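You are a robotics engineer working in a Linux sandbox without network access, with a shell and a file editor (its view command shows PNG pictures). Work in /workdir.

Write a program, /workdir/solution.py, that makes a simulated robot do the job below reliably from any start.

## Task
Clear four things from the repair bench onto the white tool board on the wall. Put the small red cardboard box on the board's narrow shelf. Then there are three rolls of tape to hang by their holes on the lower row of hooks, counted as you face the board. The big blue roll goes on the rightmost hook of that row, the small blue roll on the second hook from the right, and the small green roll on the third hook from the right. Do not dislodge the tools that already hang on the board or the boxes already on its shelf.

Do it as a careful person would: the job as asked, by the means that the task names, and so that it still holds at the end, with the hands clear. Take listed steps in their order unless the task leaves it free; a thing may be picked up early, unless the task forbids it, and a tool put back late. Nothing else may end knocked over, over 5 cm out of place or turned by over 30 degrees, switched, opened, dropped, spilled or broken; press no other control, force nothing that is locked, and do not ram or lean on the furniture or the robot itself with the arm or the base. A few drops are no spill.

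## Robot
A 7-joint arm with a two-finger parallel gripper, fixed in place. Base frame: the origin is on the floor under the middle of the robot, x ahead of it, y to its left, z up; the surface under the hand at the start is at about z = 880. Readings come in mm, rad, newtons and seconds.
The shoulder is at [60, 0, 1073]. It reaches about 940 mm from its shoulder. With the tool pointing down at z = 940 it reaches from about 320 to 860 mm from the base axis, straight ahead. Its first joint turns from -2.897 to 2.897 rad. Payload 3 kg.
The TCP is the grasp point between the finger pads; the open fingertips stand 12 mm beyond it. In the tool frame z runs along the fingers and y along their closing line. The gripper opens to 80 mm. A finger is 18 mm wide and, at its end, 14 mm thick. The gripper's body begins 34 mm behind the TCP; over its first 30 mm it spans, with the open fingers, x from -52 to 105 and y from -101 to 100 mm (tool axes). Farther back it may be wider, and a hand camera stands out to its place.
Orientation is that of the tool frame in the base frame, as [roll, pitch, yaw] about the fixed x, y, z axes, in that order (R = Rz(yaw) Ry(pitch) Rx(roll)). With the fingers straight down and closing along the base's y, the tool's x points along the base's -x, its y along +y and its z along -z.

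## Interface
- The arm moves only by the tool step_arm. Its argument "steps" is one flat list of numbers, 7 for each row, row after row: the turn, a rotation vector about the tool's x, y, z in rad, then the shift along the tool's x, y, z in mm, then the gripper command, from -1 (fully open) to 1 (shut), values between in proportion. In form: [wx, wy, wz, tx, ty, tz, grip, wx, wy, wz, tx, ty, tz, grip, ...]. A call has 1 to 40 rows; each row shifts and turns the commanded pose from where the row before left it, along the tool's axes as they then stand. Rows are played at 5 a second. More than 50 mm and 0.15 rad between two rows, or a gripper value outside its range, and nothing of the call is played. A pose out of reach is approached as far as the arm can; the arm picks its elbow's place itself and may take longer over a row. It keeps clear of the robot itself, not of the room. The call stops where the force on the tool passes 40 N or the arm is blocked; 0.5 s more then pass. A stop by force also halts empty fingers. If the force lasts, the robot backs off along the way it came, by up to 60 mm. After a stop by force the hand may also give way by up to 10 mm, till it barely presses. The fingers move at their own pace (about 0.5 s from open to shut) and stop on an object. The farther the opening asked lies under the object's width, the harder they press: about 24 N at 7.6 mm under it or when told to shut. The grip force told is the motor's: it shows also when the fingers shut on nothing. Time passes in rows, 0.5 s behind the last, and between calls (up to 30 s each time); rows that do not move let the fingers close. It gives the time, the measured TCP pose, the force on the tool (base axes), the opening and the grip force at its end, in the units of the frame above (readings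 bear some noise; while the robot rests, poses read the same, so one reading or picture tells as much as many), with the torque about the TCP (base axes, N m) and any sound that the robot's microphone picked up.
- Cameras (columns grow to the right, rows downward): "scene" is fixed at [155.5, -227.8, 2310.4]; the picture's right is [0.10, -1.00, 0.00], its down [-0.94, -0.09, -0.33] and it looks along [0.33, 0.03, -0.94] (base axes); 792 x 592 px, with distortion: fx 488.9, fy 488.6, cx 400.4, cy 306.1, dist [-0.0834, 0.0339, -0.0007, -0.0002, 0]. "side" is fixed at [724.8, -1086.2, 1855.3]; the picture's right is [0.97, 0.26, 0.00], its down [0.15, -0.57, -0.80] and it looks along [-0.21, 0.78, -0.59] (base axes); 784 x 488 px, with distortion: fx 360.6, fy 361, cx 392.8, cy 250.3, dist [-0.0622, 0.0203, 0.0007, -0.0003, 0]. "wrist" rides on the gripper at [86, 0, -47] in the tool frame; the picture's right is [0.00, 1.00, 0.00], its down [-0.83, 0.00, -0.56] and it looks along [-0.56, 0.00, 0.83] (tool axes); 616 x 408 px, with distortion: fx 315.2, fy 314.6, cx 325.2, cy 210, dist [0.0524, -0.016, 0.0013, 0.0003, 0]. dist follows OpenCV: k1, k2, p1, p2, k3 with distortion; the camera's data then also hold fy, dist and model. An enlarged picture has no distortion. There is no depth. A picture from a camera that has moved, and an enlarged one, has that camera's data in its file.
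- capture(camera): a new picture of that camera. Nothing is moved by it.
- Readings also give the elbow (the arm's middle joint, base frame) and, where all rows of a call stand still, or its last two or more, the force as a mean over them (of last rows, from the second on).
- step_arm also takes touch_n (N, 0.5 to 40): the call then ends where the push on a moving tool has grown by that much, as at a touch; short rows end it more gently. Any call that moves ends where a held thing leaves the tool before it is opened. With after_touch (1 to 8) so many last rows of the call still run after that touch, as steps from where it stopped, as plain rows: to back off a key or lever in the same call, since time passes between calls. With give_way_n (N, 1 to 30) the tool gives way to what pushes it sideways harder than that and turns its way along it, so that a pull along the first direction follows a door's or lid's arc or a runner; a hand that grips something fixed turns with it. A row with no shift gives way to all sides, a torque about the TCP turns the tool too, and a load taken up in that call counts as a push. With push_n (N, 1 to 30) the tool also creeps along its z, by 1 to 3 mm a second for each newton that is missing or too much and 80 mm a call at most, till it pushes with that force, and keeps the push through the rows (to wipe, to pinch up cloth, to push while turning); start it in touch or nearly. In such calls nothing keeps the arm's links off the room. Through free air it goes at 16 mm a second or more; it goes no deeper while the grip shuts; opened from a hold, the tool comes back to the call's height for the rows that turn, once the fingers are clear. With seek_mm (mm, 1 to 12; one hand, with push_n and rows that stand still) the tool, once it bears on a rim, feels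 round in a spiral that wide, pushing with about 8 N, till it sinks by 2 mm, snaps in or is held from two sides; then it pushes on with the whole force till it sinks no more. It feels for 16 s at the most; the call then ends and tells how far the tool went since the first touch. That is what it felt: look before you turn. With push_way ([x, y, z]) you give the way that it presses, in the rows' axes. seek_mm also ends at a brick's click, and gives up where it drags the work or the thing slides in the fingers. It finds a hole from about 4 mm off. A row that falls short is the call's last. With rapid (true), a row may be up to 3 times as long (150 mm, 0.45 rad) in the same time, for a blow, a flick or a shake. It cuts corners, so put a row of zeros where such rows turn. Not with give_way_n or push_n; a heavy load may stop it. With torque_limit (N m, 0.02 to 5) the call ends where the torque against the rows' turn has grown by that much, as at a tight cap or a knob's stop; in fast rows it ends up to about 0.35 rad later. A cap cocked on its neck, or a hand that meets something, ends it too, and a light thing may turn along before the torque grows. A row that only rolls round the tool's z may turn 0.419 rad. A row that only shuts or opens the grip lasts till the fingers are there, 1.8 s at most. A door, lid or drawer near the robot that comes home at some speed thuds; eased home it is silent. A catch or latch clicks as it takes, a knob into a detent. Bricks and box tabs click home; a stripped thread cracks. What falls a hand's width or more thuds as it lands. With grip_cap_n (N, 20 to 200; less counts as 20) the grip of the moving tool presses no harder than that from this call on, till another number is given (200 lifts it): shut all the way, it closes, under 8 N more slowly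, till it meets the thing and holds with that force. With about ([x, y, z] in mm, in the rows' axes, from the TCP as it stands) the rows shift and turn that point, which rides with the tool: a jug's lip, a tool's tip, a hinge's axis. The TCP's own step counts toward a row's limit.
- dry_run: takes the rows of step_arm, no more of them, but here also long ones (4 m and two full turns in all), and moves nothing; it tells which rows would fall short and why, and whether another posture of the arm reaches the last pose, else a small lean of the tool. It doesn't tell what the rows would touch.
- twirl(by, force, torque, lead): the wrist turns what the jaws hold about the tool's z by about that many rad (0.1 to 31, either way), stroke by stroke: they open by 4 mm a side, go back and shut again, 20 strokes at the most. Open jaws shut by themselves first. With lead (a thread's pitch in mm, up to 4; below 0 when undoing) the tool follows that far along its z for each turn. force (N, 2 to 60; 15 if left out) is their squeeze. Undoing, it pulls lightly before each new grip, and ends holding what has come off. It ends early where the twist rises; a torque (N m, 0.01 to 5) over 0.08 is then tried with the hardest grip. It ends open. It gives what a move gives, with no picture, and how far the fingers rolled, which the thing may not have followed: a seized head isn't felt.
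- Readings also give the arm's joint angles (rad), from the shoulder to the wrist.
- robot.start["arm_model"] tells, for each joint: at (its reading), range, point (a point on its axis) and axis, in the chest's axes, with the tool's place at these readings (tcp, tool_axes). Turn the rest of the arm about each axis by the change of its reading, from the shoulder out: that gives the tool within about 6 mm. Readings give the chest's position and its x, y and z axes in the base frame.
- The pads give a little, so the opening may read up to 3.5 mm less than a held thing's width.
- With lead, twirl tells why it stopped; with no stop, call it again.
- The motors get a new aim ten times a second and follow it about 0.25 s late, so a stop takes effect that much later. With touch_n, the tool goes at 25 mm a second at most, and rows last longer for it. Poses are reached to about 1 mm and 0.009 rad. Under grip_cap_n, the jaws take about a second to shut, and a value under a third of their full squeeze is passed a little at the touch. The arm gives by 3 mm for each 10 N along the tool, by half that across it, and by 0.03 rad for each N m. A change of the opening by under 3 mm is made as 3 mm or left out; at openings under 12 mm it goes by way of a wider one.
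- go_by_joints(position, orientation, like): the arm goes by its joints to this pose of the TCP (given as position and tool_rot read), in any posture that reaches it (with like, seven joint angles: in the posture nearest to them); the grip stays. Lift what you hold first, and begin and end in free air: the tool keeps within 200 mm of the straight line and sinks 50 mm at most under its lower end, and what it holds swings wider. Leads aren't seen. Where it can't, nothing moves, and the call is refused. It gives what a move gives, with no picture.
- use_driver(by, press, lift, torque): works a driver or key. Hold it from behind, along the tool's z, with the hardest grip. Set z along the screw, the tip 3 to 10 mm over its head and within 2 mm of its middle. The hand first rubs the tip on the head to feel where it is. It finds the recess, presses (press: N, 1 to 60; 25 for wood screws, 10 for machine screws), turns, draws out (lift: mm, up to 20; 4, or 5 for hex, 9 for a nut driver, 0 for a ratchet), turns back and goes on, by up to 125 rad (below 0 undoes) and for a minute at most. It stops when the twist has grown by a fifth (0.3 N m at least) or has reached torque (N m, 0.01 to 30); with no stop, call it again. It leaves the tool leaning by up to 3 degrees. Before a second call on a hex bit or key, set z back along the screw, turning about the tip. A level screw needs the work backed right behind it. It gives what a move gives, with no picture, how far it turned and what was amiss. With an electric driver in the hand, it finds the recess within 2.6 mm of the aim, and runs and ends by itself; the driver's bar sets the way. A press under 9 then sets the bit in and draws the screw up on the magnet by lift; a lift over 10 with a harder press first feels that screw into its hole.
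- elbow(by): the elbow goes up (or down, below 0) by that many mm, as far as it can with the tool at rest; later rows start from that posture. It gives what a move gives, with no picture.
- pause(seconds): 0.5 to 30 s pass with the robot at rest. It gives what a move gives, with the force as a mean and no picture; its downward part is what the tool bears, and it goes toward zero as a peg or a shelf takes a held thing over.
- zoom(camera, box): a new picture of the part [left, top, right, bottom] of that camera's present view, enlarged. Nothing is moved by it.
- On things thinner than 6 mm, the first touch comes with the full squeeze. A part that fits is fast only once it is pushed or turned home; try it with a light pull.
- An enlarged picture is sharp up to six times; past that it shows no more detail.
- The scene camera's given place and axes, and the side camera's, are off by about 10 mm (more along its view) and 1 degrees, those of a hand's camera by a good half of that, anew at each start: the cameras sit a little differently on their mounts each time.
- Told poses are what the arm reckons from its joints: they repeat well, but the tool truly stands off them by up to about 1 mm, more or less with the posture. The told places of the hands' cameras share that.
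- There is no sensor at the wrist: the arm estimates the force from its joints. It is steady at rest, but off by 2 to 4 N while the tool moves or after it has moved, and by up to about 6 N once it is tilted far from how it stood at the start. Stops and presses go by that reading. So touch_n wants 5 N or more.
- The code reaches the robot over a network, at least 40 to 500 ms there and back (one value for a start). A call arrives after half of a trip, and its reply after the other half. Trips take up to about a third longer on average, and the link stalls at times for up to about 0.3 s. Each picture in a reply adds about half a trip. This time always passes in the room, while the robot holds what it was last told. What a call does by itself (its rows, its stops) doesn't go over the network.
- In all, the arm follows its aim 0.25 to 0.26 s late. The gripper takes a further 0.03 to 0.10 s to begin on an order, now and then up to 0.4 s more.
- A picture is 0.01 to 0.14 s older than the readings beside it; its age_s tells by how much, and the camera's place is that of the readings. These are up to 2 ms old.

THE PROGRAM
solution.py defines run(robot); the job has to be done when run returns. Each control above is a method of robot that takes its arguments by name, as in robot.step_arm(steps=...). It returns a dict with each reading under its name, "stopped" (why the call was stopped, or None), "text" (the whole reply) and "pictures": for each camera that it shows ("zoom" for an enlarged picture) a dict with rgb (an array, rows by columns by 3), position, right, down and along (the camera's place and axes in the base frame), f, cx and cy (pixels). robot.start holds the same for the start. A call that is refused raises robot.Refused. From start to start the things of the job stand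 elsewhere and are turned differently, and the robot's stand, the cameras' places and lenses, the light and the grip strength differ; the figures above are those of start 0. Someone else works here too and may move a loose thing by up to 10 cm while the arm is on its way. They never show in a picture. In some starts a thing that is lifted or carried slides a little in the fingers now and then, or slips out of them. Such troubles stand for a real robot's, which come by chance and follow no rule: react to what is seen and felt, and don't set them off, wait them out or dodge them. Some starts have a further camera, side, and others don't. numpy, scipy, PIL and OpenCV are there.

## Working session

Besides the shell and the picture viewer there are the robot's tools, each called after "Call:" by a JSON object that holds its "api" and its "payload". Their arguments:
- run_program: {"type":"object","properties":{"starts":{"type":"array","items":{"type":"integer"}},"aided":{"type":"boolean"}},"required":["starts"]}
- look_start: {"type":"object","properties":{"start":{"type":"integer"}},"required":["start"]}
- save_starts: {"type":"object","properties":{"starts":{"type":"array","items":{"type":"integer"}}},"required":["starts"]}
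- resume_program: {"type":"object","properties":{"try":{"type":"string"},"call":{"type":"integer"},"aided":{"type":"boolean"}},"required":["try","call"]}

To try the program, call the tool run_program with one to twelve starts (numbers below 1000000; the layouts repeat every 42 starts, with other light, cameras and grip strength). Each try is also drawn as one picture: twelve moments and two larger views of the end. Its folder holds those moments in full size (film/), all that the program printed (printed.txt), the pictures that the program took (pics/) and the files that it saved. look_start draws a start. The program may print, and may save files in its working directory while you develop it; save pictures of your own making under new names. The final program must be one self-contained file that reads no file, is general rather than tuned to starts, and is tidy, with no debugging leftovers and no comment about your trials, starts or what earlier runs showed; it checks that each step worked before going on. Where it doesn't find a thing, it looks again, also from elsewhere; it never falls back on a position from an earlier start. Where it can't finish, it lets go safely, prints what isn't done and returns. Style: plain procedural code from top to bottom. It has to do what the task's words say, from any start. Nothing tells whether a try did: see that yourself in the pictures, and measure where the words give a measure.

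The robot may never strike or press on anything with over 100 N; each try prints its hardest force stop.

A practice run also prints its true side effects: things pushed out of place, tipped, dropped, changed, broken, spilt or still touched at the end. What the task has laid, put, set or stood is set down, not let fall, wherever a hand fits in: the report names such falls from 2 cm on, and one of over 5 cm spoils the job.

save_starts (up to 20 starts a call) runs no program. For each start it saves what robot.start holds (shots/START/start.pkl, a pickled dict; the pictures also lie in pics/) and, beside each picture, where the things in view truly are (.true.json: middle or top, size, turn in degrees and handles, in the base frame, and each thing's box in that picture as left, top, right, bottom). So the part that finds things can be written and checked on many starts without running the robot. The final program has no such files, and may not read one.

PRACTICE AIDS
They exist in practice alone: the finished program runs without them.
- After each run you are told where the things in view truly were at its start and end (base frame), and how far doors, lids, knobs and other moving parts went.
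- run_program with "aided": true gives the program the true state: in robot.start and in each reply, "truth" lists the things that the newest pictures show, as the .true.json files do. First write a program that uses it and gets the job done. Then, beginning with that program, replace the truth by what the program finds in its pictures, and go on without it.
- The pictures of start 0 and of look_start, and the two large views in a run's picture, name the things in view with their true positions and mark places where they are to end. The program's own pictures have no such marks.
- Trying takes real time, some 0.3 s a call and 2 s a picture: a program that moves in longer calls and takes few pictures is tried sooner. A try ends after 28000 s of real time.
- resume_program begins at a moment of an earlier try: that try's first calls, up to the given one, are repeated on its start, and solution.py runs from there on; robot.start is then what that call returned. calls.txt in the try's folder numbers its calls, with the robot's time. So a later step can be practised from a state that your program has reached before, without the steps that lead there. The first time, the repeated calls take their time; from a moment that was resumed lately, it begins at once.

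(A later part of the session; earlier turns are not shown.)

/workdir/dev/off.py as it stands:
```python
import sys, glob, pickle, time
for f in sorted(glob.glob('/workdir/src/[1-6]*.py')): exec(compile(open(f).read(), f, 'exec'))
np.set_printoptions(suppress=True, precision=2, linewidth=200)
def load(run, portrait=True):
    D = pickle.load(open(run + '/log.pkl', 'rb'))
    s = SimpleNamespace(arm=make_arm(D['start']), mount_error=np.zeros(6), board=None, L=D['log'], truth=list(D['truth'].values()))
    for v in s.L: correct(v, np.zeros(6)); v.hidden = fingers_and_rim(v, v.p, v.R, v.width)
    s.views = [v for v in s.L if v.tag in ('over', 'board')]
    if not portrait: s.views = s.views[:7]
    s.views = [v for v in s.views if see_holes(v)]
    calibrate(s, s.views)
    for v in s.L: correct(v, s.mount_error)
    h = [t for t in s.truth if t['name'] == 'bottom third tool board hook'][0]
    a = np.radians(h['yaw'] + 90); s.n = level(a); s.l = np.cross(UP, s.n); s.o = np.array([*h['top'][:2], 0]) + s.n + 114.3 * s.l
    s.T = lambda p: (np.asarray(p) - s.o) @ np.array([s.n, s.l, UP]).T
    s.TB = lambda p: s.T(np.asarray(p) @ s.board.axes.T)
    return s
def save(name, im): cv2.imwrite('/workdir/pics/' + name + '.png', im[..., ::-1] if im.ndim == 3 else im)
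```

Call:
{"api": "run_program", "payload": {"starts": [7,57,14,4]}}

```text
start 7: the program ran to its end; ended at 823 s after 528 calls; force stops 0; side effects: none; picture: runs/015_start7/film.png
truly, at the start (base frame, mm): fret wire box middle [377.0, 221.0, 900.0], turned 16.0 degrees; tool board shelf top [457.0, 783.0, 1308.0], turned -45.0 degrees; insulating tape middle [297.0, 184.0, 889.0], turned 135.0 degrees; bottom second tool board hook top [376.0, 863.0, 1503.0], turned -45.0 degrees; insulating tape middle [375.0, 106.0, 889.0], turned 135.0 degrees; bottom third tool board hook top [537.0, 701.0, 1503.0], turned -45.0 degrees; masking tape middle [544.0, -7.0, 892.0], turned 135.0 degrees; bottom right tool board hook top [712.0, 517.0, 1503.0], turned -45.0 degrees; valve heater switch middle [669.0, -109.0, 972.0], turned to -18.0 degrees (shut -18.0, open 18.0); valve type dial middle [728.0, -170.0, 969.0], turned to -50.0 degrees (shut -50.0, open 50.0); solvent dish middle [628.0, -192.0, 889.0], turned -45.0 degrees; valve test button middle [799.0, -240.0, 963.0], slid to -0.0 (shut 0.0, open 3.0); valve tester middle [778.0, -141.0, 927.0], turned -45.0 degrees
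truly, at the end (base frame, mm): fret wire box middle [356.0, 207.0, 900.0], turned 18.0 degrees; tool board shelf top [457.0, 783.0, 1308.0], turned -45.0 degrees; insulating tape middle [282.0, 176.0, 889.0], turned 123.0 degrees; bottom second tool board hook top [376.0, 863.0, 1503.0], turned -45.0 degrees; insulating tape middle [533.0, 696.0, 1487.0], turned 138.0 degrees; bottom third tool board hook top [537.0, 701.0, 1503.0], turned -45.0 degrees; masking tape middle [379.0, 212.0, 916.0], turned 146.0 degrees; bottom right tool board hook top [712.0, 517.0, 1503.0], turned -45.0 degrees; flat screwdriver middle [344.0, 938.0, 1607.0], turned 1.0 degrees; screw box middle [421.0, 820.0, 1330.0], turned -42.0 degrees; screw box middle [472.0, 769.0, 1330.0], turned -48.0 degrees; sleeving box middle [351.0, 889.0, 1323.0], turned -44.0 degrees; nut driver middle [612.0, 668.0, 1599.0], turned -120.0 degrees; rubber mallet middle [189.0, 1036.0, 1556.0], turned -136.0 degrees
truly, parts that move: valve heater switch turns from -18 (shut) to 18 (open) degrees: -18 at the start, -18 to -17.9 on the way, -17.9 at the end; valve type dial turns from -50 (shut) to 50 (open) degrees: -50 at the start, -50 to -50 on the way, -50 at the end; valve test button slides from 0 (shut) to 3 (open) mm: -0 at the start, -0 to -0 on the way, -0 at the end; low e tuning peg turns from 0 (shut) to 360 (open) degrees: -0 at the start, -0 to -0 on the way, -0 at the end; a string tuning peg turns from 0 (shut) to 360 (open) degrees: -0 at the start, -0 to -0 on the way, -0 at the end; d string tuning peg turns from 0 (shut) to 360 (open) degrees: -0 at the start, -0 to -0 on the way, -0 at the end; high e tuning peg turns from 0 (shut) to 360 (open) degrees: 0 at the start, 0 to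 0 on the way, 0 at the end; g string tuning peg turns from 0 (shut) to 360 (open) degrees: 0 at the start, 0 to 0 on the way, 0 at the end
  in hand 121 [0.5 0.1 0.7] [ 0.   2.2 -0. ] [3.3 0.1 6.9]
   let go at [ 532.2  696.6 1487. ] stretch 709 [ 1.4  0.8 -0.9  0.7  1.6  0.5 -2.5]
the small green roll [281.9 175.8 889.8] [30.4 20.5 17.5] bench 881.0 tops 1688
   grasp cost 274 [-2.  0.  8.] pitch 12
   line off [ 4.8  1.9 19.5] [ 0.6 -0.4  0.   2.9  0.1  0.8  0.3] stopped in row 7: the force on the tool changed by as much as was aske
   line off [ 4.2  1.7 18.9] [ 0.6 -0.4  0.   2.9  0.1  0.8  0.3] stopped in row 3: the force on the tool changed by as much as was aske
Trouble with the small green roll: something was in the way.
the small green roll [281.8 175.5 889.8] [30.4 20.5 17.5] bench 881.0 tops 1683
   grasp cost 270 [-2.  0.  8.] pitch 12
   line off [ 4.5  1.8 19.5] [ 0.6 -0.4  0.   2.9  0.1  0.8  0.3] stopped in row 8: the force on the tool changed by as much as was aske
   line off [ 3.6  1.5 19. ] [ 0.6 -0.4  0.   2.9  0.1  0.8  0.3] stopped in row 4: the force on the tool changed by as much as was aske
Trouble with the small green roll: something was in the way.
the small green roll [281.9 175.7 889.9] [30.4 20.5 17.9] bench 881.0 tops 1673
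   grasp cost 277 [-2.  0.  8.] pitch 12
   line off [ 4.2  1.9 19.6] [ 0.6 -0.4  0.   2.9  0.1  0.8  0.3] stopped in row 7: the force on the tool changed by as much as was aske
   line off [ 4.1  1.6 19.1] [ 0.6 -0.4  0.   2.9  0.1  0.8  0.3] stopped in row 3: the force on the tool changed by as much as was aske
Trouble with the small green roll: something was in the way.
the small green roll [281.9 175.7 889.8] [30.5 20.5 17.5] bench 881.0 tops 1682
   grasp cost 297 [-2.  0.  8.] pitch 12
   line off [ 5.   2.3 19.4] [ 0.6 -0.4  0.   2.9  0.1  0.8  0.3] stopped in row 8: the force on the tool changed by as much as was aske
   line off [ 3.9  1.8 19. ] [ 0.6 -0.4  0.   2.9  0.1  0.8  0.3] stopped in row 3: the force on the tool changed by as much as was aske
Trouble with the small green roll: something was in the way.
the small green roll [281.9 175.7 889.7] [30.4 20.5 17.5] bench 881.0 tops 1667
   grasp cost 276 [-2.  0.  8.] pitch 12
   line off [ 4.7  1.3 19.5] [ 0.6 -0.4  0.   2.9  0.1  0.8  0.3] stopped in row 8: the force on the tool changed by as much as was aske
   line off [ 4.2  1.1 19.2] [ 0.6 -0.4  0.   2.9  0.1  0.8  0.3] stopped in row 3: the force on the tool changed by as much as was aske
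Trouble with the small green roll: something was in the way.
Not done: the red box, the big blue roll, the small green roll.
real 2059 s

start 57: the program ran to its end; ended at 257 s after 167 calls; force stops 0; side effects: none; picture: runs/015_start57/film.png
truly, at the start (base frame, mm): fret wire box middle [348.0, 183.0, 900.0], turned -12.0 degrees; tool board shelf top [457.0, 712.0, 1308.0], turned -45.0 degrees; insulating tape middle [296.0, 111.0, 889.0], turned 134.0 degrees; bottom second tool board hook top [376.0, 792.0, 1503.0], turned -45.0 degrees; insulating tape middle [375.0, 35.0, 889.0], turned 135.0 degrees; bottom third tool board hook top [537.0, 630.0, 1503.0], turned -45.0 degrees; masking tape middle [544.0, -78.0, 892.0], turned 135.0 degrees; bottom right tool board hook top [712.0, 446.0, 1503.0], turned -45.0 degrees; spare knob middle [894.0, 191.0, 1212.0], turned -23.0 degrees; boxed valve middle [879.0, 207.0, 1480.0], turned -45.0 degrees; spare knob middle [920.0, 165.0, 1212.0], turned -73.0 degrees; spare knob middle [920.0, 218.0, 1212.0], turned 169.0 degrees; boxed valve middle [901.0, 185.0, 1480.0], turned -45.0 degrees; soldering station switch middle [528.0, 198.0, 917.0], turned to -18.0 degrees (shut -18.0, open 18.0); boxed valve middle [922.0, 162.0, 1480.0], turned -45.0 degrees; spare knob middle [946.0, 192.0, 1212.0], turned -116.0 degrees
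truly, at the end (base frame, mm): fret wire box middle [581.0, 580.0, 1328.0], turned -41.0 degrees; tool board shelf top [457.0, 712.0, 1308.0], turned -45.0 degrees; insulating tape middle [372.0, 788.0, 1487.0], turned -42.0 degrees; bottom second tool board hook top [376.0, 792.0, 1503.0], turned -45.0 degrees; insulating tape middle [534.0, 627.0, 1487.0], turned 135.0 degrees; bottom third tool board hook top [537.0, 630.0, 1503.0], turned -45.0 degrees; masking tape middle [711.0, 444.0, 1467.0], turned 136.0 degrees; bottom right tool board hook top [712.0, 446.0, 1503.0], turned -45.0 degrees; flat screwdriver middle [344.0, 867.0, 1607.0], turned 1.0 degrees; screw box middle [421.0, 749.0, 1330.0], turned -42.0 degrees; screw box middle [472.0, 698.0, 1330.0], turned -48.0 degrees; sleeving box middle [351.0, 818.0, 1323.0], turned -44.0 degrees; nut driver middle [612.0, 597.0, 1599.0], turned -120.0 degrees; rubber mallet middle [189.0, 965.0, 1556.0], turned -136.0 degrees
truly, parts that move: soldering station switch turns from -18 (shut) to 18 (open) degrees: -18 at the start, -18 to -18 on the way, -18 at the end; low e tuning peg turns from 0 (shut) to 360 (open) degrees: -0 at the start, -0 to -0 on the way, -0 at the end; a string tuning peg turns from 0 (shut) to 360 (open) degrees: -0 at the start, -0 to -0 on the way, -0 at the end; d string tuning peg turns from 0 (shut) to 360 (open) degrees: -0 at the start, -0 to -0 on the way, -0 at the end; high e tuning peg turns from 0 (shut) to 360 (open) degrees: 0 at the start, 0 to 0 on the way, 0 at the end; g string tuning peg turns from 0 (shut) to 360 (open) degrees: 0 at the start, 0 to 0 on the way, 0 at the end; high e guitar string turns from -1 (shut) to 1 (open) degrees: 0 at the start, 0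 to 0 on the way, 0 at the end; b guitar string turns from -1 (shut) to 1 (open) degrees: 0 at the start, 0 to 0 on the way, 0 at the end
shelf 97.0 1299.7 [-86, 126] hooks [[91.7, -189.3, 1520.7, 1501.2, 20.1], [79.8, 64.5, 1517.7, 1500.2, 0.0], [80.1, 293.6, 1519.7, 1500.2, 0.0]] edge 221.0
the red box [348.9 183.6 899.4] [90.4 42.  37. ] bench 880.9000000000001 tops 2722
   grasp cost 184 [ 0.  0. 19.] pitch 0
   in hand 21 [-2.7  0.3  9.7] [ 0.   6.8 -0. ] [-2.5  0.3 29.9]
   in hand 22 [ 2.2 -0.1  2.4] [-0.   5.9 -0. ] [-0.2  0.3 32.3]
   in hand 23 [1.4 0.  2.8] [0.1 6.  0.1] [ 1.2  0.3 35.1]
   line off [-0.2  0.1  6.5] [ 0.7  0.3  0.   1.2  0.4  1.  -1.8] stopped in row 5: the force on the tool changed by as much as was aske
   let go at [ 572.8  564.2 1337.2] stretch 669 [ 0.7  0.3  0.   1.2  0.4  1.  -1.8]
the big blue roll [544.8 -78.4 892.7] [55.7 41.2 24.6] bench 880.4000000000001 tops 2186
   grasp cost 3 [-0. 47.  6.] pitch 0
   in hand 32 [ 1.5 -1.7 -3.4] [-1.  -1.6  0. ] [ 1.7 45.2  2.6]
   let go at [ 707.9  440.8 1468.6] stretch 646 [ 0.6  0.3  0.   1.2  1.3  0.2 -0.5]
the small blue roll [375.2  34.7 888.9] [30.6 20.4 19.9] bench 878.9000000000001 tops 1179
   grasp cost 0 [0. 0. 7.] pitch 0
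   in hand 44 [-1.3  0.1  2. ] [ 0.  -0.1  0. ] [-1.2  0.1  8.2]
   let go at [ 534.5  626.4 1487.6] stretch 658 [-1.8 -0.4  2.5  1.3 -0.2 -0.  -1.2]
the small green roll [296.5 110.9 889.5] [30.6 20.4 18.3] bench 880.4000000000001 tops 998
   grasp cost 88 [-4.  0. 11.] pitch 22
   in hand 54 [-2.4 -0.  -1.4] [-0.  -2.5 -0. ] [-7.1 -0.   9.4]
   let go at [ 371.4  787.  1488. ] stretch 709 [ 1.2  0.7  0.   0.7 -2.1  0.5 -1.2]
All four things are on the tool board.
real 658 s

start 14: the program ran to its end; ended at 548 s after 344 calls; force stops 0; side effects: none; picture: runs/015_start14/film.png
truly, at the start (base frame, mm): fret wire box middle [516.0, 109.0, 900.0], turned -46.0 degrees; tool board shelf top [528.0, 712.0, 1308.0], turned -45.0 degrees; insulating tape middle [368.0, 113.0, 889.0], turned 135.0 degrees; bottom second tool board hook top [447.0, 792.0, 1503.0], turned -45.0 degrees; insulating tape middle [445.0, 35.0, 889.0], turned 135.0 degrees; bottom third tool board hook top [608.0, 630.0, 1503.0], turned -45.0 degrees; masking tape middle [615.0, -78.0, 892.0], turned 135.0 degrees; bottom right tool board hook top [783.0, 446.0, 1503.0], turned -45.0 degrees; soldering station switch middle [598.0, 198.0, 917.0], turned to -18.0 degrees (shut -18.0, open 18.0); clamped jack plug middle [684.0, 94.0, 921.0], turned -45.0 degrees; spare knob middle [965.0, 191.0, 1212.0], turned -23.0 degrees; iron temperature knob middle [563.0, 237.0, 915.0], turned to -0.0 degrees (shut -135.0, open 135.0); boxed valve middle [950.0, 207.0, 1480.0], turned -45.0 degrees; spare knob middle [990.0, 165.0, 1212.0], turned -73.0 degrees; soldering station middle [589.0, 292.0, 922.0], turned -45.0 degrees
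truly, at the end (base frame, mm): fret wire box middle [509.0, 118.0, 900.0], turned -47.0 degrees; tool board shelf top [528.0, 712.0, 1308.0], turned -45.0 degrees; insulating tape middle [452.0, 798.0, 1486.0], turned 53.0 degrees; bottom second tool board hook top [447.0, 792.0, 1503.0], turned -45.0 degrees; insulating tape middle [601.0, 623.0, 1487.0], turned 140.0 degrees; bottom third tool board hook top [608.0, 630.0, 1503.0], turned -45.0 degrees; masking tape middle [781.0, 444.0, 1467.0], turned 136.0 degrees; bottom right tool board hook top [783.0, 446.0, 1503.0], turned -45.0 degrees; flat screwdriver middle [415.0, 867.0, 1607.0], turned 1.0 degrees; screw box middle [491.0, 749.0, 1330.0], turned -42.0 degrees; screw box middle [542.0, 698.0, 1330.0], turned -48.0 degrees; sleeving box middle [422.0, 818.0, 1323.0], turned -44.0 degrees; nut driver middle [683.0, 597.0, 1599.0], turned -120.0 degrees; rubber mallet middle [260.0, 965.0, 1556.0], turned -136.0 degrees
truly, parts that move: soldering station switch turns from -18 (shut) to 18 (open) degrees: -18 at the start, -18 to -18 on the way, -18 at the end; iron temperature knob turns from -135 (shut) to 135 (open) degrees: -0 at the start, -0 to -0 on the way, -0 at the end; low e tuning peg turns from 0 (shut) to 360 (open) degrees: -0 at the start, -0 to -0 on the way, -0 at the end; a string tuning peg turns from 0 (shut) to 360 (open) degrees: -0 at the start, -0 to -0 on the way, -0 at the end; high e tuning peg turns from 0 (shut) to 360 (open) degrees: 0 at the start, 0 to 0 on the way, 0 at the end; d string tuning peg turns from 0 (shut) to 360 (open) degrees: -0 at the start, -0 to -0 on the way, -0 at the end; g string tuning peg turns from 0 (shut) to 360 (open) degrees: 0 at the start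, 0 to 0 on the way, 0 at the end; b string tuning peg turns from 0 (shut) to 360 (open) degrees: 0 at the start, 0 to 0 on the way, 0 at the end
ed box: the shelf is out of reach.
   in hand 51 [-1.8  0.   1.7] [-0.   0.7  0. ] [-1.3  0.  22.5]
   line off [0.4 0.2 1.6] [ 0.2 -0.   0.   2.5 -0.   0.6  1.1] stopped in row 7: the force on the tool changed by as much as was aske
   let go at [510.  115.1 898. ] stretch 378 [ 0.2 -0.   0.   2.5 -0.   0.6  1.1]
the red box [508.7 116.9 899.8] [90.3 41.  37.9] bench 880.9000000000001 tops 2845
   grasp cost 44 [ 0.  0. 20.] pitch 0
Trouble with the red box: the shelf is out of reach.
   in hand 61 [-2.1  0.1  2.4] [0.  1.  0.1] [-1.9  0.1 23.3]
   line off [ 0.8 -0.   1.3] [ 0.2 -0.   0.1  2.5 -0.   0.6  1.1] stopped in row 7: the force on the tool changed by as much as was aske
   let go at [509.5 116.8 898.1] stretch 378 [ 0.2 -0.   0.1  2.5 -0.   0.6  1.1]
the big blue roll [614.7 -77.3 892.6] [55.6 41.3 24.3] bench 880.4000000000001 tops 2289
   grasp cost 0 [-0. 47.  6.] pitch 0
Trouble with the big blue roll: it is no longer where it was.
the big blue roll [697.7 -39.  893.6] [55.9 41.2 22.4] bench 882.4000000000001 tops 3460
   grasp cost 2 [ -0. -47.   7.] pitch 0
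   in hand 79 [ 1.4  2.2 -2.6] [ 0.  -1.4  0. ] [  1.  -44.8   4.6]
   let go at [ 777.9  440.1 1468.7] stretch 682 [ 0.6  0.6 -0.   1.   1.1  0.1 -2.2]
the small blue roll [445.2  35.8 889.9] [30.3 20.5 19. ] bench 880.4000000000001 tops 1635
   grasp cost 42 [2. 0. 7.] pitch 12
   in hand 90 [9.4 0.  0. ] [ 0.  17.9  0. ] [11.2  0.   7.6]
   line off [ 0.  -1.3  2.8] [ 1.1  0.6 -0.6  0.8  1.6  0.6 -2.8] 
   let go at [ 603.4  624.3 1489.8] stretch 700 [ 1.1  0.6 -0.6  0.8  1.6  0.6 -2.8]
   line off [-0.9  1.3 -2. ] [ 1.2  0.4 -0.6  1.1  1.6  0.6 -2.9] 
the small green roll [367.4 113.5 890.2] [30.2 20.5 18.5] bench 880.9000000000001 tops 1508
   grasp cost 0 [0. 0. 8.] pitch 0
   in hand 106 [ 2.2 -0.3 -0.1] [0.1 1.7 0. ] [ 2.1 -0.3  6.7]
   line off [0.7 0.4 3.2] [-0.2  0.  -0.   2.6  0.   0.5 -0.8] stopped in row 7: the force on the tool changed by as much as was aske
   let go at [ 504.9 -103.4  890.3] stretch 367 [-0.2  0.  -0.   2.6  0.   0.5 -0.8]
the small green roll [ 506.2 -102.6  889.4] [30.4 20.6 19.9] bench 879.4000000000001 tops 959
   grasp cost 0 [ 0.  0. 32.] pitch 90
  go [ 451. -157. 1090.] [-0.8 -0.2 -0.1  2.6  1.5  1.6 -0.9] [-0.9 -0.2 -0.   2.6  1.5  1.6 -0.9] gap 685 low 989 
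   in hand 115 [-0.8 -0.4  2.1] [  0.9 -25.1  -0.3] [-0.3 -0.4 33.8]
   let go at [ 423.4  766.5 1506. ] stretch 696 [ 1.1  0.5  0.   0.8  2.1  0.5 -0.8]
Not done: the red box.
real 1223 s

start 4: the program ran to its end; ended at 392 s after 232 calls; force stops 1, the hardest at 40 N; side effects: none; picture: runs/015_start4/film.png
truly, at the start (base frame, mm): fret wire box middle [471.0, 44.0, 900.0], turned 178.0 degrees; tool board shelf top [528.0, 641.0, 1308.0], turned -45.0 degrees; insulating tape middle [362.0, 38.0, 889.0], turned 136.0 degrees; bottom second tool board hook top [447.0, 721.0, 1503.0], turned -45.0 degrees; insulating tape middle [445.0, -35.0, 889.0], turned 135.0 degrees; bottom third tool board hook top [608.0, 560.0, 1503.0], turned -45.0 degrees; masking tape middle [615.0, -148.0, 892.0], turned 135.0 degrees; bottom right tool board hook top [783.0, 375.0, 1503.0], turned -45.0 degrees; soldering station switch middle [598.0, 127.0, 917.0], turned to -18.0 degrees (shut -18.0, open 18.0); spare knob middle [965.0, 120.0, 1212.0], turned -23.0 degrees; iron temperature knob middle [563.0, 167.0, 915.0], turned to -0.0 degrees (shut -135.0, open 135.0); clamped jack plug middle [684.0, 23.0, 921.0], turned -45.0 degrees; boxed valve middle [950.0, 136.0, 1480.0], turned -45.0 degrees; soldering station middle [589.0, 221.0, 922.0], turned -45.0 degrees; spare knob middle [990.0, 94.0, 1212.0], turned -73.0 degrees; soldering iron middle [541.0, 262.0, 929.0], turned 45.0 degrees
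truly, at the end (base frame, mm): fret wire box middle [646.0, 498.0, 1328.0], turned 132.0 degrees; tool board shelf top [528.0, 641.0, 1308.0], turned -45.0 degrees; insulating tape middle [437.0, 712.0, 1487.0], turned 149.0 degrees; bottom second tool board hook top [447.0, 721.0, 1503.0], turned -45.0 degrees; insulating tape middle [604.0, 556.0, 1487.0], turned 155.0 degrees; bottom third tool board hook top [608.0, 560.0, 1503.0], turned -45.0 degrees; masking tape middle [786.0, 378.0, 1467.0], turned 136.0 degrees; bottom right tool board hook top [783.0, 375.0, 1503.0], turned -45.0 degrees; flat screwdriver middle [415.0, 797.0, 1607.0], turned 1.0 degrees; screw box middle [491.0, 678.0, 1330.0], turned -42.0 degrees; screw box middle [542.0, 627.0, 1330.0], turned -48.0 degrees; sleeving box middle [422.0, 747.0, 1323.0], turned -44.0 degrees; nut driver middle [683.0, 526.0, 1599.0], turned -120.0 degrees; rubber mallet middle [260.0, 894.0, 1556.0], turned -136.0 degrees
truly, parts that move: soldering station switch turns from -18 (shut) to 18 (open) degrees: -18 at the start, -18 to -18 on the way, -18 at the end; iron temperature knob turns from -135 (shut) to 135 (open) degrees: -0 at the start, -0 to -0 on the way, -0 at the end; low e tuning peg turns from 0 (shut) to 360 (open) degrees: -0 at the start, -0 to -0 on the way, -0 at the end; a string tuning peg turns from 0 (shut) to 360 (open) degrees: -0 at the start, -0 to -0 on the way, -0 at the end; high e tuning peg turns from 0 (shut) to 360 (open) degrees: 0 at the start, 0 to 0 on the way, 0 at the end; d string tuning peg turns from 0 (shut) to 360 (open) degrees: -0 at the start, -0 to -0 on the way, -0 at the end; g string tuning peg turns from 0 (shut) to 360 (open) degrees: 0 at the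 start, 0 to 0 on the way, 0 at the end; high e guitar string turns from -1 (shut) to 1 (open) degrees: 0 at the start, 0 to 0 on the way, 0 at the end
 edge 219.0
the red box [469.8  44.1 899.7] [90.3 41.8 37.6] bench 880.9000000000001 tops 2724
   grasp cost 63 [-12.  -0.  20.] pitch 0
   in hand 21 [-1.6  0.5  3.6] [0. 3. 0.] [-13.9   0.5  23.6]
   in hand 23 [3.  0.1 5.4] [0.  7.6 0. ] [-11.3   0.5  30.1]
   line off [-0.8 -0.4  2.8] [ 0.6  0.3  0.1  1.2  0.3  1.  -1.9] stopped in row 5: the force on the tool changed by as much as was aske
   let go at [ 640.8  492.7 1334. ] stretch 672 [ 0.6  0.3  0.1  1.2  0.3  1.  -1.9]
the big blue roll [ 614.2 -148.4  893.3] [55.7 41.2 23.7] bench 881.4000000000001 tops 2108
   grasp cost 0 [ 0. 47.  6.] pitch 0
   in hand 32 [ 5.2 -1.9 -9. ] [-3.6 -6.1 -0. ] [ 4.4 45.  -2.6]
   line off [-0.4 -1.6  6.1] [ 0.4  0.5  0.   1.   1.1  0.4 -0.3] stopped in row 7: the force on the tool passed its limit at 40 N (the 
Trouble with the big blue roll: a move fell short (stopped in row 7: the force on the tool passed its limit at 40 N (the readings are from after the stop); the commanded pose is now the measured one).
   line off [ 0.4  0.2 18.2] [-0.3  0.4 -0.   2.  -0.1  0.9 -0. ] stopped in row 4: the force on the tool changed by as much as was aske
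   line off [ 0.9 -1.3  9.5] [-0.3  0.4  0.   2.  -0.1  0.9 -0. ] stopped in row 5: the force on the tool changed by as much as was aske
   line off [ 0.2 -0.2 18.3] [-0.3  0.4  0.   2.  -0.1  0.9 -0. ] stopped in row 2: the force on the tool changed by as much as was aske
the big blue roll [ 617.8 -148.8  892.9] [55.7 41.2 24. ] bench 880.9000000000001 tops 2167
   grasp cost 0 [ 0. 47.  6.] pitch 0
   in hand 45 [ 4.  -1.2 -6.7] [-2.8 -4.2  0. ] [ 4.  45.7 -0.5]
   let go at [ 775.2  370.3 1468.4] stretch 676 [ 0.4  0.4  0.1  1.1  1.2  0.4 -0.4]
the small blue roll [444.5 -35.1 890. ] [30.4 20.4 19.1] bench 880.4000000000001 tops 1277
   grasp cost 0 [0. 0. 7.] pitch 0
Trouble with the small blue roll: it is no longer where it was.
the small blue roll [ 485.1 -126.7  889.6] [30.5 20.4 19.3] bench 879.9000000000001 tops 976
   grasp cost 0 [0. 0. 7.] pitch 0
   in hand 66 [ 2.  -0.5  0.1] [-0.   0.2  0. ] [-0.2  0.8  7.1]
   let go at [ 604.2  555.8 1486.5] stretch 651 [ 0.7  0.3  0.1  1.3 -0.3 -0.1 -1. ]
the small green roll [361.3  38.7 890.4] [30.3 20.3 19. ] bench 880.9000000000001 tops 951
   grasp cost 24 [2. 0. 7.] pitch 12
   in hand 75 [0.6 0.6 8.9] [ 0.  14.1 -0. ] [ 1.8  0.6 15.5]
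   let go at [ 441.3  717.8 1486.7] stretch 681 [ 1.2  0.4 -0.1  1.1  0.6  0.2 -2.4]
All four things are on the tool board.
real 920 s
```

```bash
cd /workdir; head -60 runs/015_start7/printed.txt | cut -c1-170; echo; head -12 runs/015_start14/printed.txt | cut -c1-170; python dev/hand.py runs/015_start4 21,22,23,32,33,34,35,36,45,46,47,75 4; cp pics/m0.png pics/m1.png; python dev/hand.py runs/015_start57 21,22,23,32,33,34,54,55 4
```

```text
  refused [ 300.  514. 1443.] [ 0.9  0.   0.5  1.  -0.6  1.6  0.7] [ 1.4 -0.2  0.1  1.9 -1.6  1.4  0.2] it found no way there; nothing moved
shelf 97.0 1299.4 [-38, 180] hooks [[92.1, -138.1, 1518.4, 1501.4, 20.7], [80.7, 115.4, 1518.4, 1499.9, 0.0], [80.1, 344.3, 1520.4, 1499.9, 0.0]] edge 271.0
the red box [376.8 221.6 899.9] [91.  40.9 37.8] bench 881.0 tops 2780
   grasp cost 58 [12.  0. 20.] pitch 0
Trouble with the red box: the shelf is out of reach.
   in hand 21 [-2.1  0.5  4.7] [ 0.  -4.1  0.7] [10.2  0.5 24.7]
   line off [-0.2  0.   1.5] [ 0.7 -0.3 -0.   2.8 -0.1  0.5 -2.8] stopped in row 7: the force on the tool changed by as much as was aske
   let go at [376.6 221.8 898.4] stretch 279 [ 0.7 -0.3 -0.   2.8 -0.1  0.5 -2.8]
the red box [377.3 222.4 899.7] [91.1 41.2 37.4] bench 881.0 tops 2799
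   grasp cost 57 [12. -0. 20.] pitch 0
Trouble with the red box: the shelf is out of reach.
   in hand 31 [-1.3  0.6  1.6] [ 0.  -0.1  0.2] [10.2  0.6 20.9]
   in hand 32 [-0.2 -0.5  1.9] [-0.  -6.   0.7] [10.   0.2 22.8]
   line off [ 0.1 -0.5  6.3] [ 0.7 -0.3 -0.   2.8 -0.   0.6 -2.8] stopped in row 6: the force on the tool changed by as much as was aske
   let go at [375.2 221.1 901.8] stretch 293 [ 0.7 -0.3 -0.   2.8 -0.   0.6 -2.8]
the red box [375.6 221.6 900. ] [91.6 41.2 37. ] bench 881.5 tops 2738
   grasp cost 50 [12.  0. 20.] pitch 0
Trouble with the red box: the shelf is out of reach.
   in hand 41 [-2.2  0.4  3.9] [ 0.  -2.   0.2] [ 9.6  0.4 23.2]
   line off [0.3 0.1 2.7] [ 0.7 -0.3 -0.   2.8 -0.   0.6 -2.8] stopped in row 8: the force on the tool changed by as much as was aske
   let go at [375.2 221.5 899.3] stretch 284 [ 0.7 -0.3 -0.   2.8 -0.   0.6 -2.8]
the red box [375.9 222.1 899.7] [91.2 41.4 37.4] bench 881.0 tops 2775
   grasp cost 52 [12.  0. 20.] pitch 0
   line off [  -0.7   -0.4 -127. ] [ 0.7 -0.5 -0.   2.7 -0.   0.9 -2.8] stopped in row 4: the held thing left the tool; the commanded pose is 
Trouble with the red box: it slipped out of the fingers.
  go [ 386.  429. 1503.] [ 0.9 -0.1  0.1  1.3 -0.   1.4  0.1] [ 0.9 -0.1  0.   1.3 -0.1  1.4  0.1] gap 342 low 973 
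the red box [369.6 220.  899.5] [91.6 41.7 35.9] bench 881.5 tops 2635
   grasp cost 57 [ 0.  0. 19.] pitch 0
Trouble with the red box: the shelf is out of reach.
   in hand 59 [-2.2  0.3  6.6] [0.  1.9 0. ] [-2.2  0.3 26.1]
   line off [0.3 0.5 1.4] [ 0.7 -0.2 -0.   2.7 -0.   0.6 -2.8] stopped in row 7: the force on the tool changed by as much as was aske
   let go at [370.2 220.5 897.8] stretch 308 [ 0.7 -0.2 -0.   2.7 -0.   0.6 -2.8]
the big blue roll [544.4  -7.1 892.7] [55.5 41.2 24.4] bench 880.5 tops 2341
   grasp cost 0 [ 0. 47.  6.] pitch 0
   in hand 69 [ 1.8 -0.5 -1.8] [-1.5 -1.1 -0. ] [ 1.8 46.4  4.9]
   in hand 70 [ 15.9  -7.7 -30. ] [-10.3 -22.9  -0. ] [ 17.7  38.7 -25.1]
   line off [-30.6 -30.6   0.1] [ 0.8  0.8 -0.7  0.4  1.1  1.   0.3] 
Trouble with the big blue roll: a move fell short (None).
   in hand 71 [-17.3   7.4  41. ] [12.6 23.2  0. ] [ 0.4 46.  15.9]
   line off [0.2 0.3 3.9] [ 0.   0.1 -0.1  2.5  0.   0.6  0.1] stopped in row 7: the force on the tool changed by as much as was aske
   let go at [544.4  -6.8 893.6] stretch 393 [ 0.   0.1 -0.1  2.5  0.   0.6  0.1]
the big blue roll [545.7  -6.7 892.4] [55.6 41.3 23.8] bench 880.5 tops 2350
   grasp cost 0 [ 0. 47.  6.] pitch 0
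   line off [ -0.1  -0.1 -98.3] [-0.1 -0.2 -0.   2.4 -0.   0.9  0.2] stopped in row 5: the held thing left the tool; the commanded pose is 
Trouble with the big blue roll: it slipped out of the fingers.
  go [ 489.  319. 1536.] [ 0.6 -0.3 -0.   1.6  0.1  1.  -0.1] [ 0.6 -0.3 -0.   1.6  0.1  1.  -0.1] gap 345 low 981 
the big blue roll [546.2 -21.2 892.8] [55.6 41.3 23.6] bench 881.0 tops 2262
   grasp cost 0 [ 0. 47.  6.] pitch 0
   in hand 89 [ 2.4 -1.9 -7.1] [-2.6 -2.5 -0. ] [ 2.3 45.1 -0.8]
   in hand 90 [ 58.8  -0.  -55.2] [  0.  -93.3   0. ] [ 61.   45.1 -56. ]
   line off [ -3.7 -57.   42.2] [ 2.9 -0.8 -1.6  1.1 -0.7  0.6  0.7] 
Trouble with the big blue roll: a move fell short (None).
   line off [-1.6  3.6 -7.7] [ 2.9 -0.5 -2.   1.4 -0.8  0.   1.1] 
  refused [ 520.  -25. 1087.] [ 1.6 -0.4 -1.1  2.  -0.9 -0.2  1.3] [ 0.1  0.5 -0.2  1.5 -0.   2.3  0.4] it found no way there; nothing moved
  refused [ 474.  -51. 1060.] [ 2.2 -0.9 -1.9  1.4 -0.4  2.4  1.1] [-0.2  0.7 -0.   1.5  0.2  2.7  0.2] it found no way there; nothing moved
   in hand 91 [ 2.8 -0.   0.5] [ -0.  -10.6   0. ] [ 63.8  45.  -55.5]
   line off [  9.1  -1.3 172.2] [ 2.1 -1.1 -2.   1.5  0.1  2.5  1.1] stopped in row 3: the arm was blocked (hand on something outside); the
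   line off [  1.9   0.8 163.2] [ 2.1 -1.1 -2.   1.5  0.1  2.5  1.1] stopped in row 4: the arm was blocked (hand on something outside); the
the big blue roll [378.  208.2 903.9] [55.3 40.7 45.8] bench 881.0 tops 2463
   grasp cost 32 [ 0. 46. -5.] pitch 0

  refused [ 324.  484. 1438.] [ 1.1  0.1  0.3  0.7 -0.6  1.7  0.6] [ 1.3 -0.2  0.1  1.9 -1.6  1.4  0.2] it found no way there; nothing moved
shelf 97.0 1299.4 [-136, 80] hooks [[90.7, -238.7, 1519.9, 1500.9, 20.9], [81.5, 15.5, 1519.4, 1500.4, 0.0], [81.6, 244.4, 1520.4, 1499.9, 0.0]] edge 270.0
the red box [515.8 109.5 899.8] [90.3 41.  37.8] bench 880.9000000000001 tops 2897
   grasp cost 42 [-12.   0.  20.] pitch 0
Trouble with the red box: the shelf is out of reach.
   in hand 21 [-2.3  0.1  4.1] [0.  2.8 0. ] [-14.    0.1  23.7]
   line off [ 0.2 -0.9  1.5] [ 0.2 -0.   0.1  2.5 -0.1  0.6  1.1] stopped in row 7: the force on the tool changed by as much as was aske
   let go at [515.9 108.7 898.2] stretch 371 [ 0.2 -0.   0.1  2.5 -0.1  0.6  1.1]
the red box [513.9 110.5 900. ] [90.1 40.9 38.1] bench 880.9000000000001 tops 2856
   grasp cost 43 [-12.  -0.  20.] pitch 0
Trouble with the red box: the shelf is out of reach.
   in hand 31 [-2.3  0.1  3.5] [0.  1.7 0. ] [-15.2   0.1  23.9]
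[21, 22, 23, 32, 33, 34, 35, 36, 45, 46, 47, 75]
[21, 22, 23, 32, 33, 34, 54, 55]
```

View /workdir/pics/m1.png

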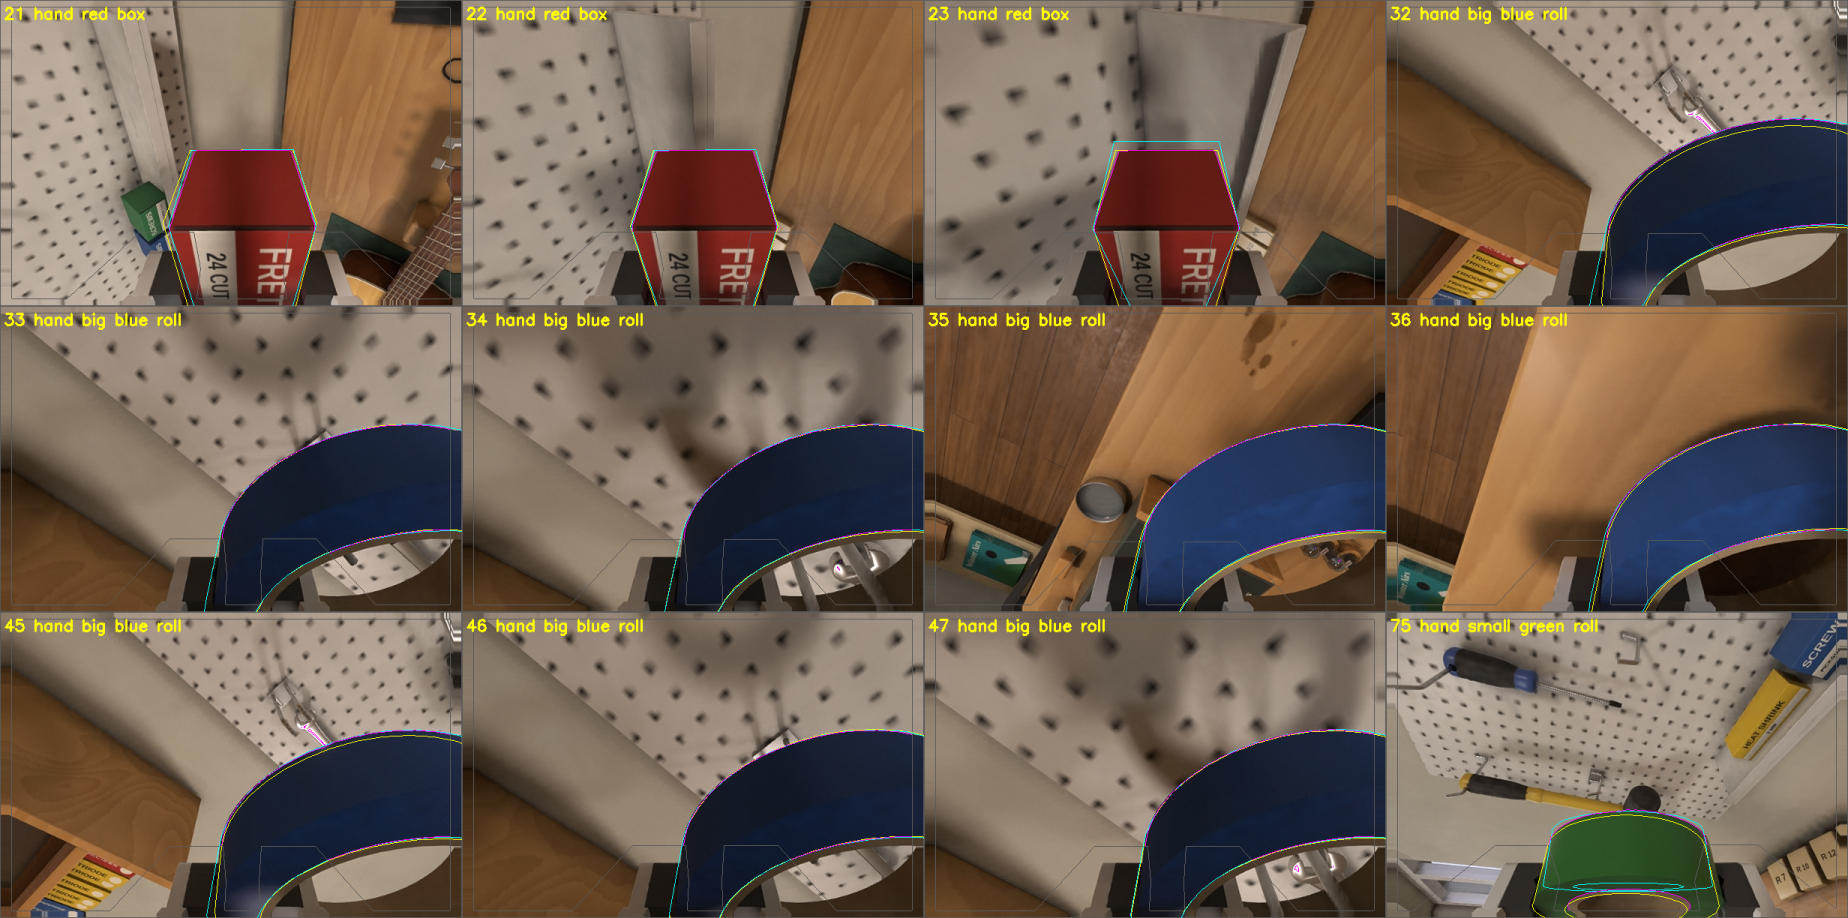

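View /workdir/pics/m0.png

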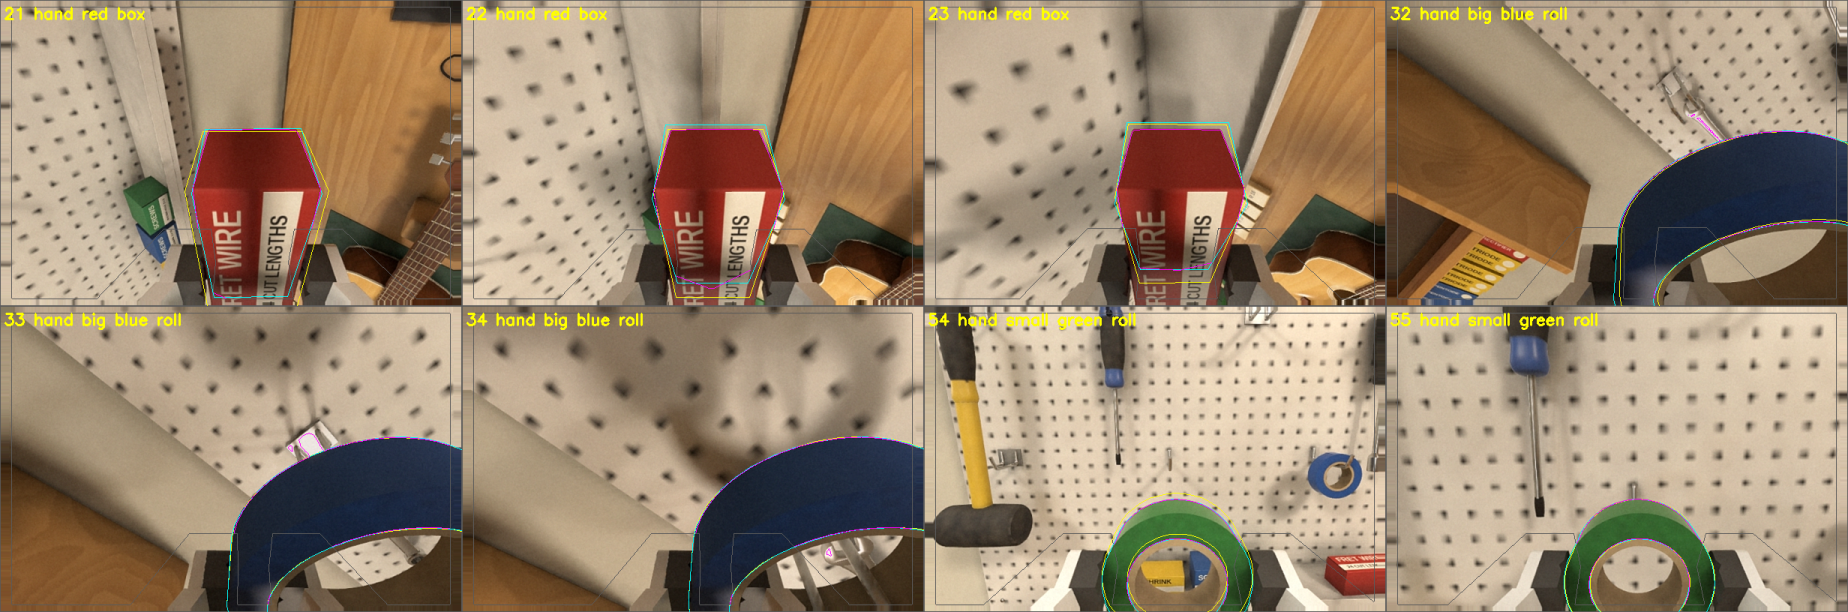

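```bash
cd /workdir; python dev/hand.py runs/015_start7 69,70,89,90 4; cp pics/m0.png pics/m1.png; python dev/hand.py runs/015_start14 90,91,92,106,113,114,115,118 4; python - <<'E'
import cv2,numpy as np
cv2.imwrite('/workdir/pics/m0.png',np.vstack([cv2.imread('/workdir/pics/m1.png'),cv2.imread('/workdir/pics/m0.png')]))
E
```

```text
[69, 70, 89, 90]
[90, 91, 92, 106, 113, 114, 115, 118]
```

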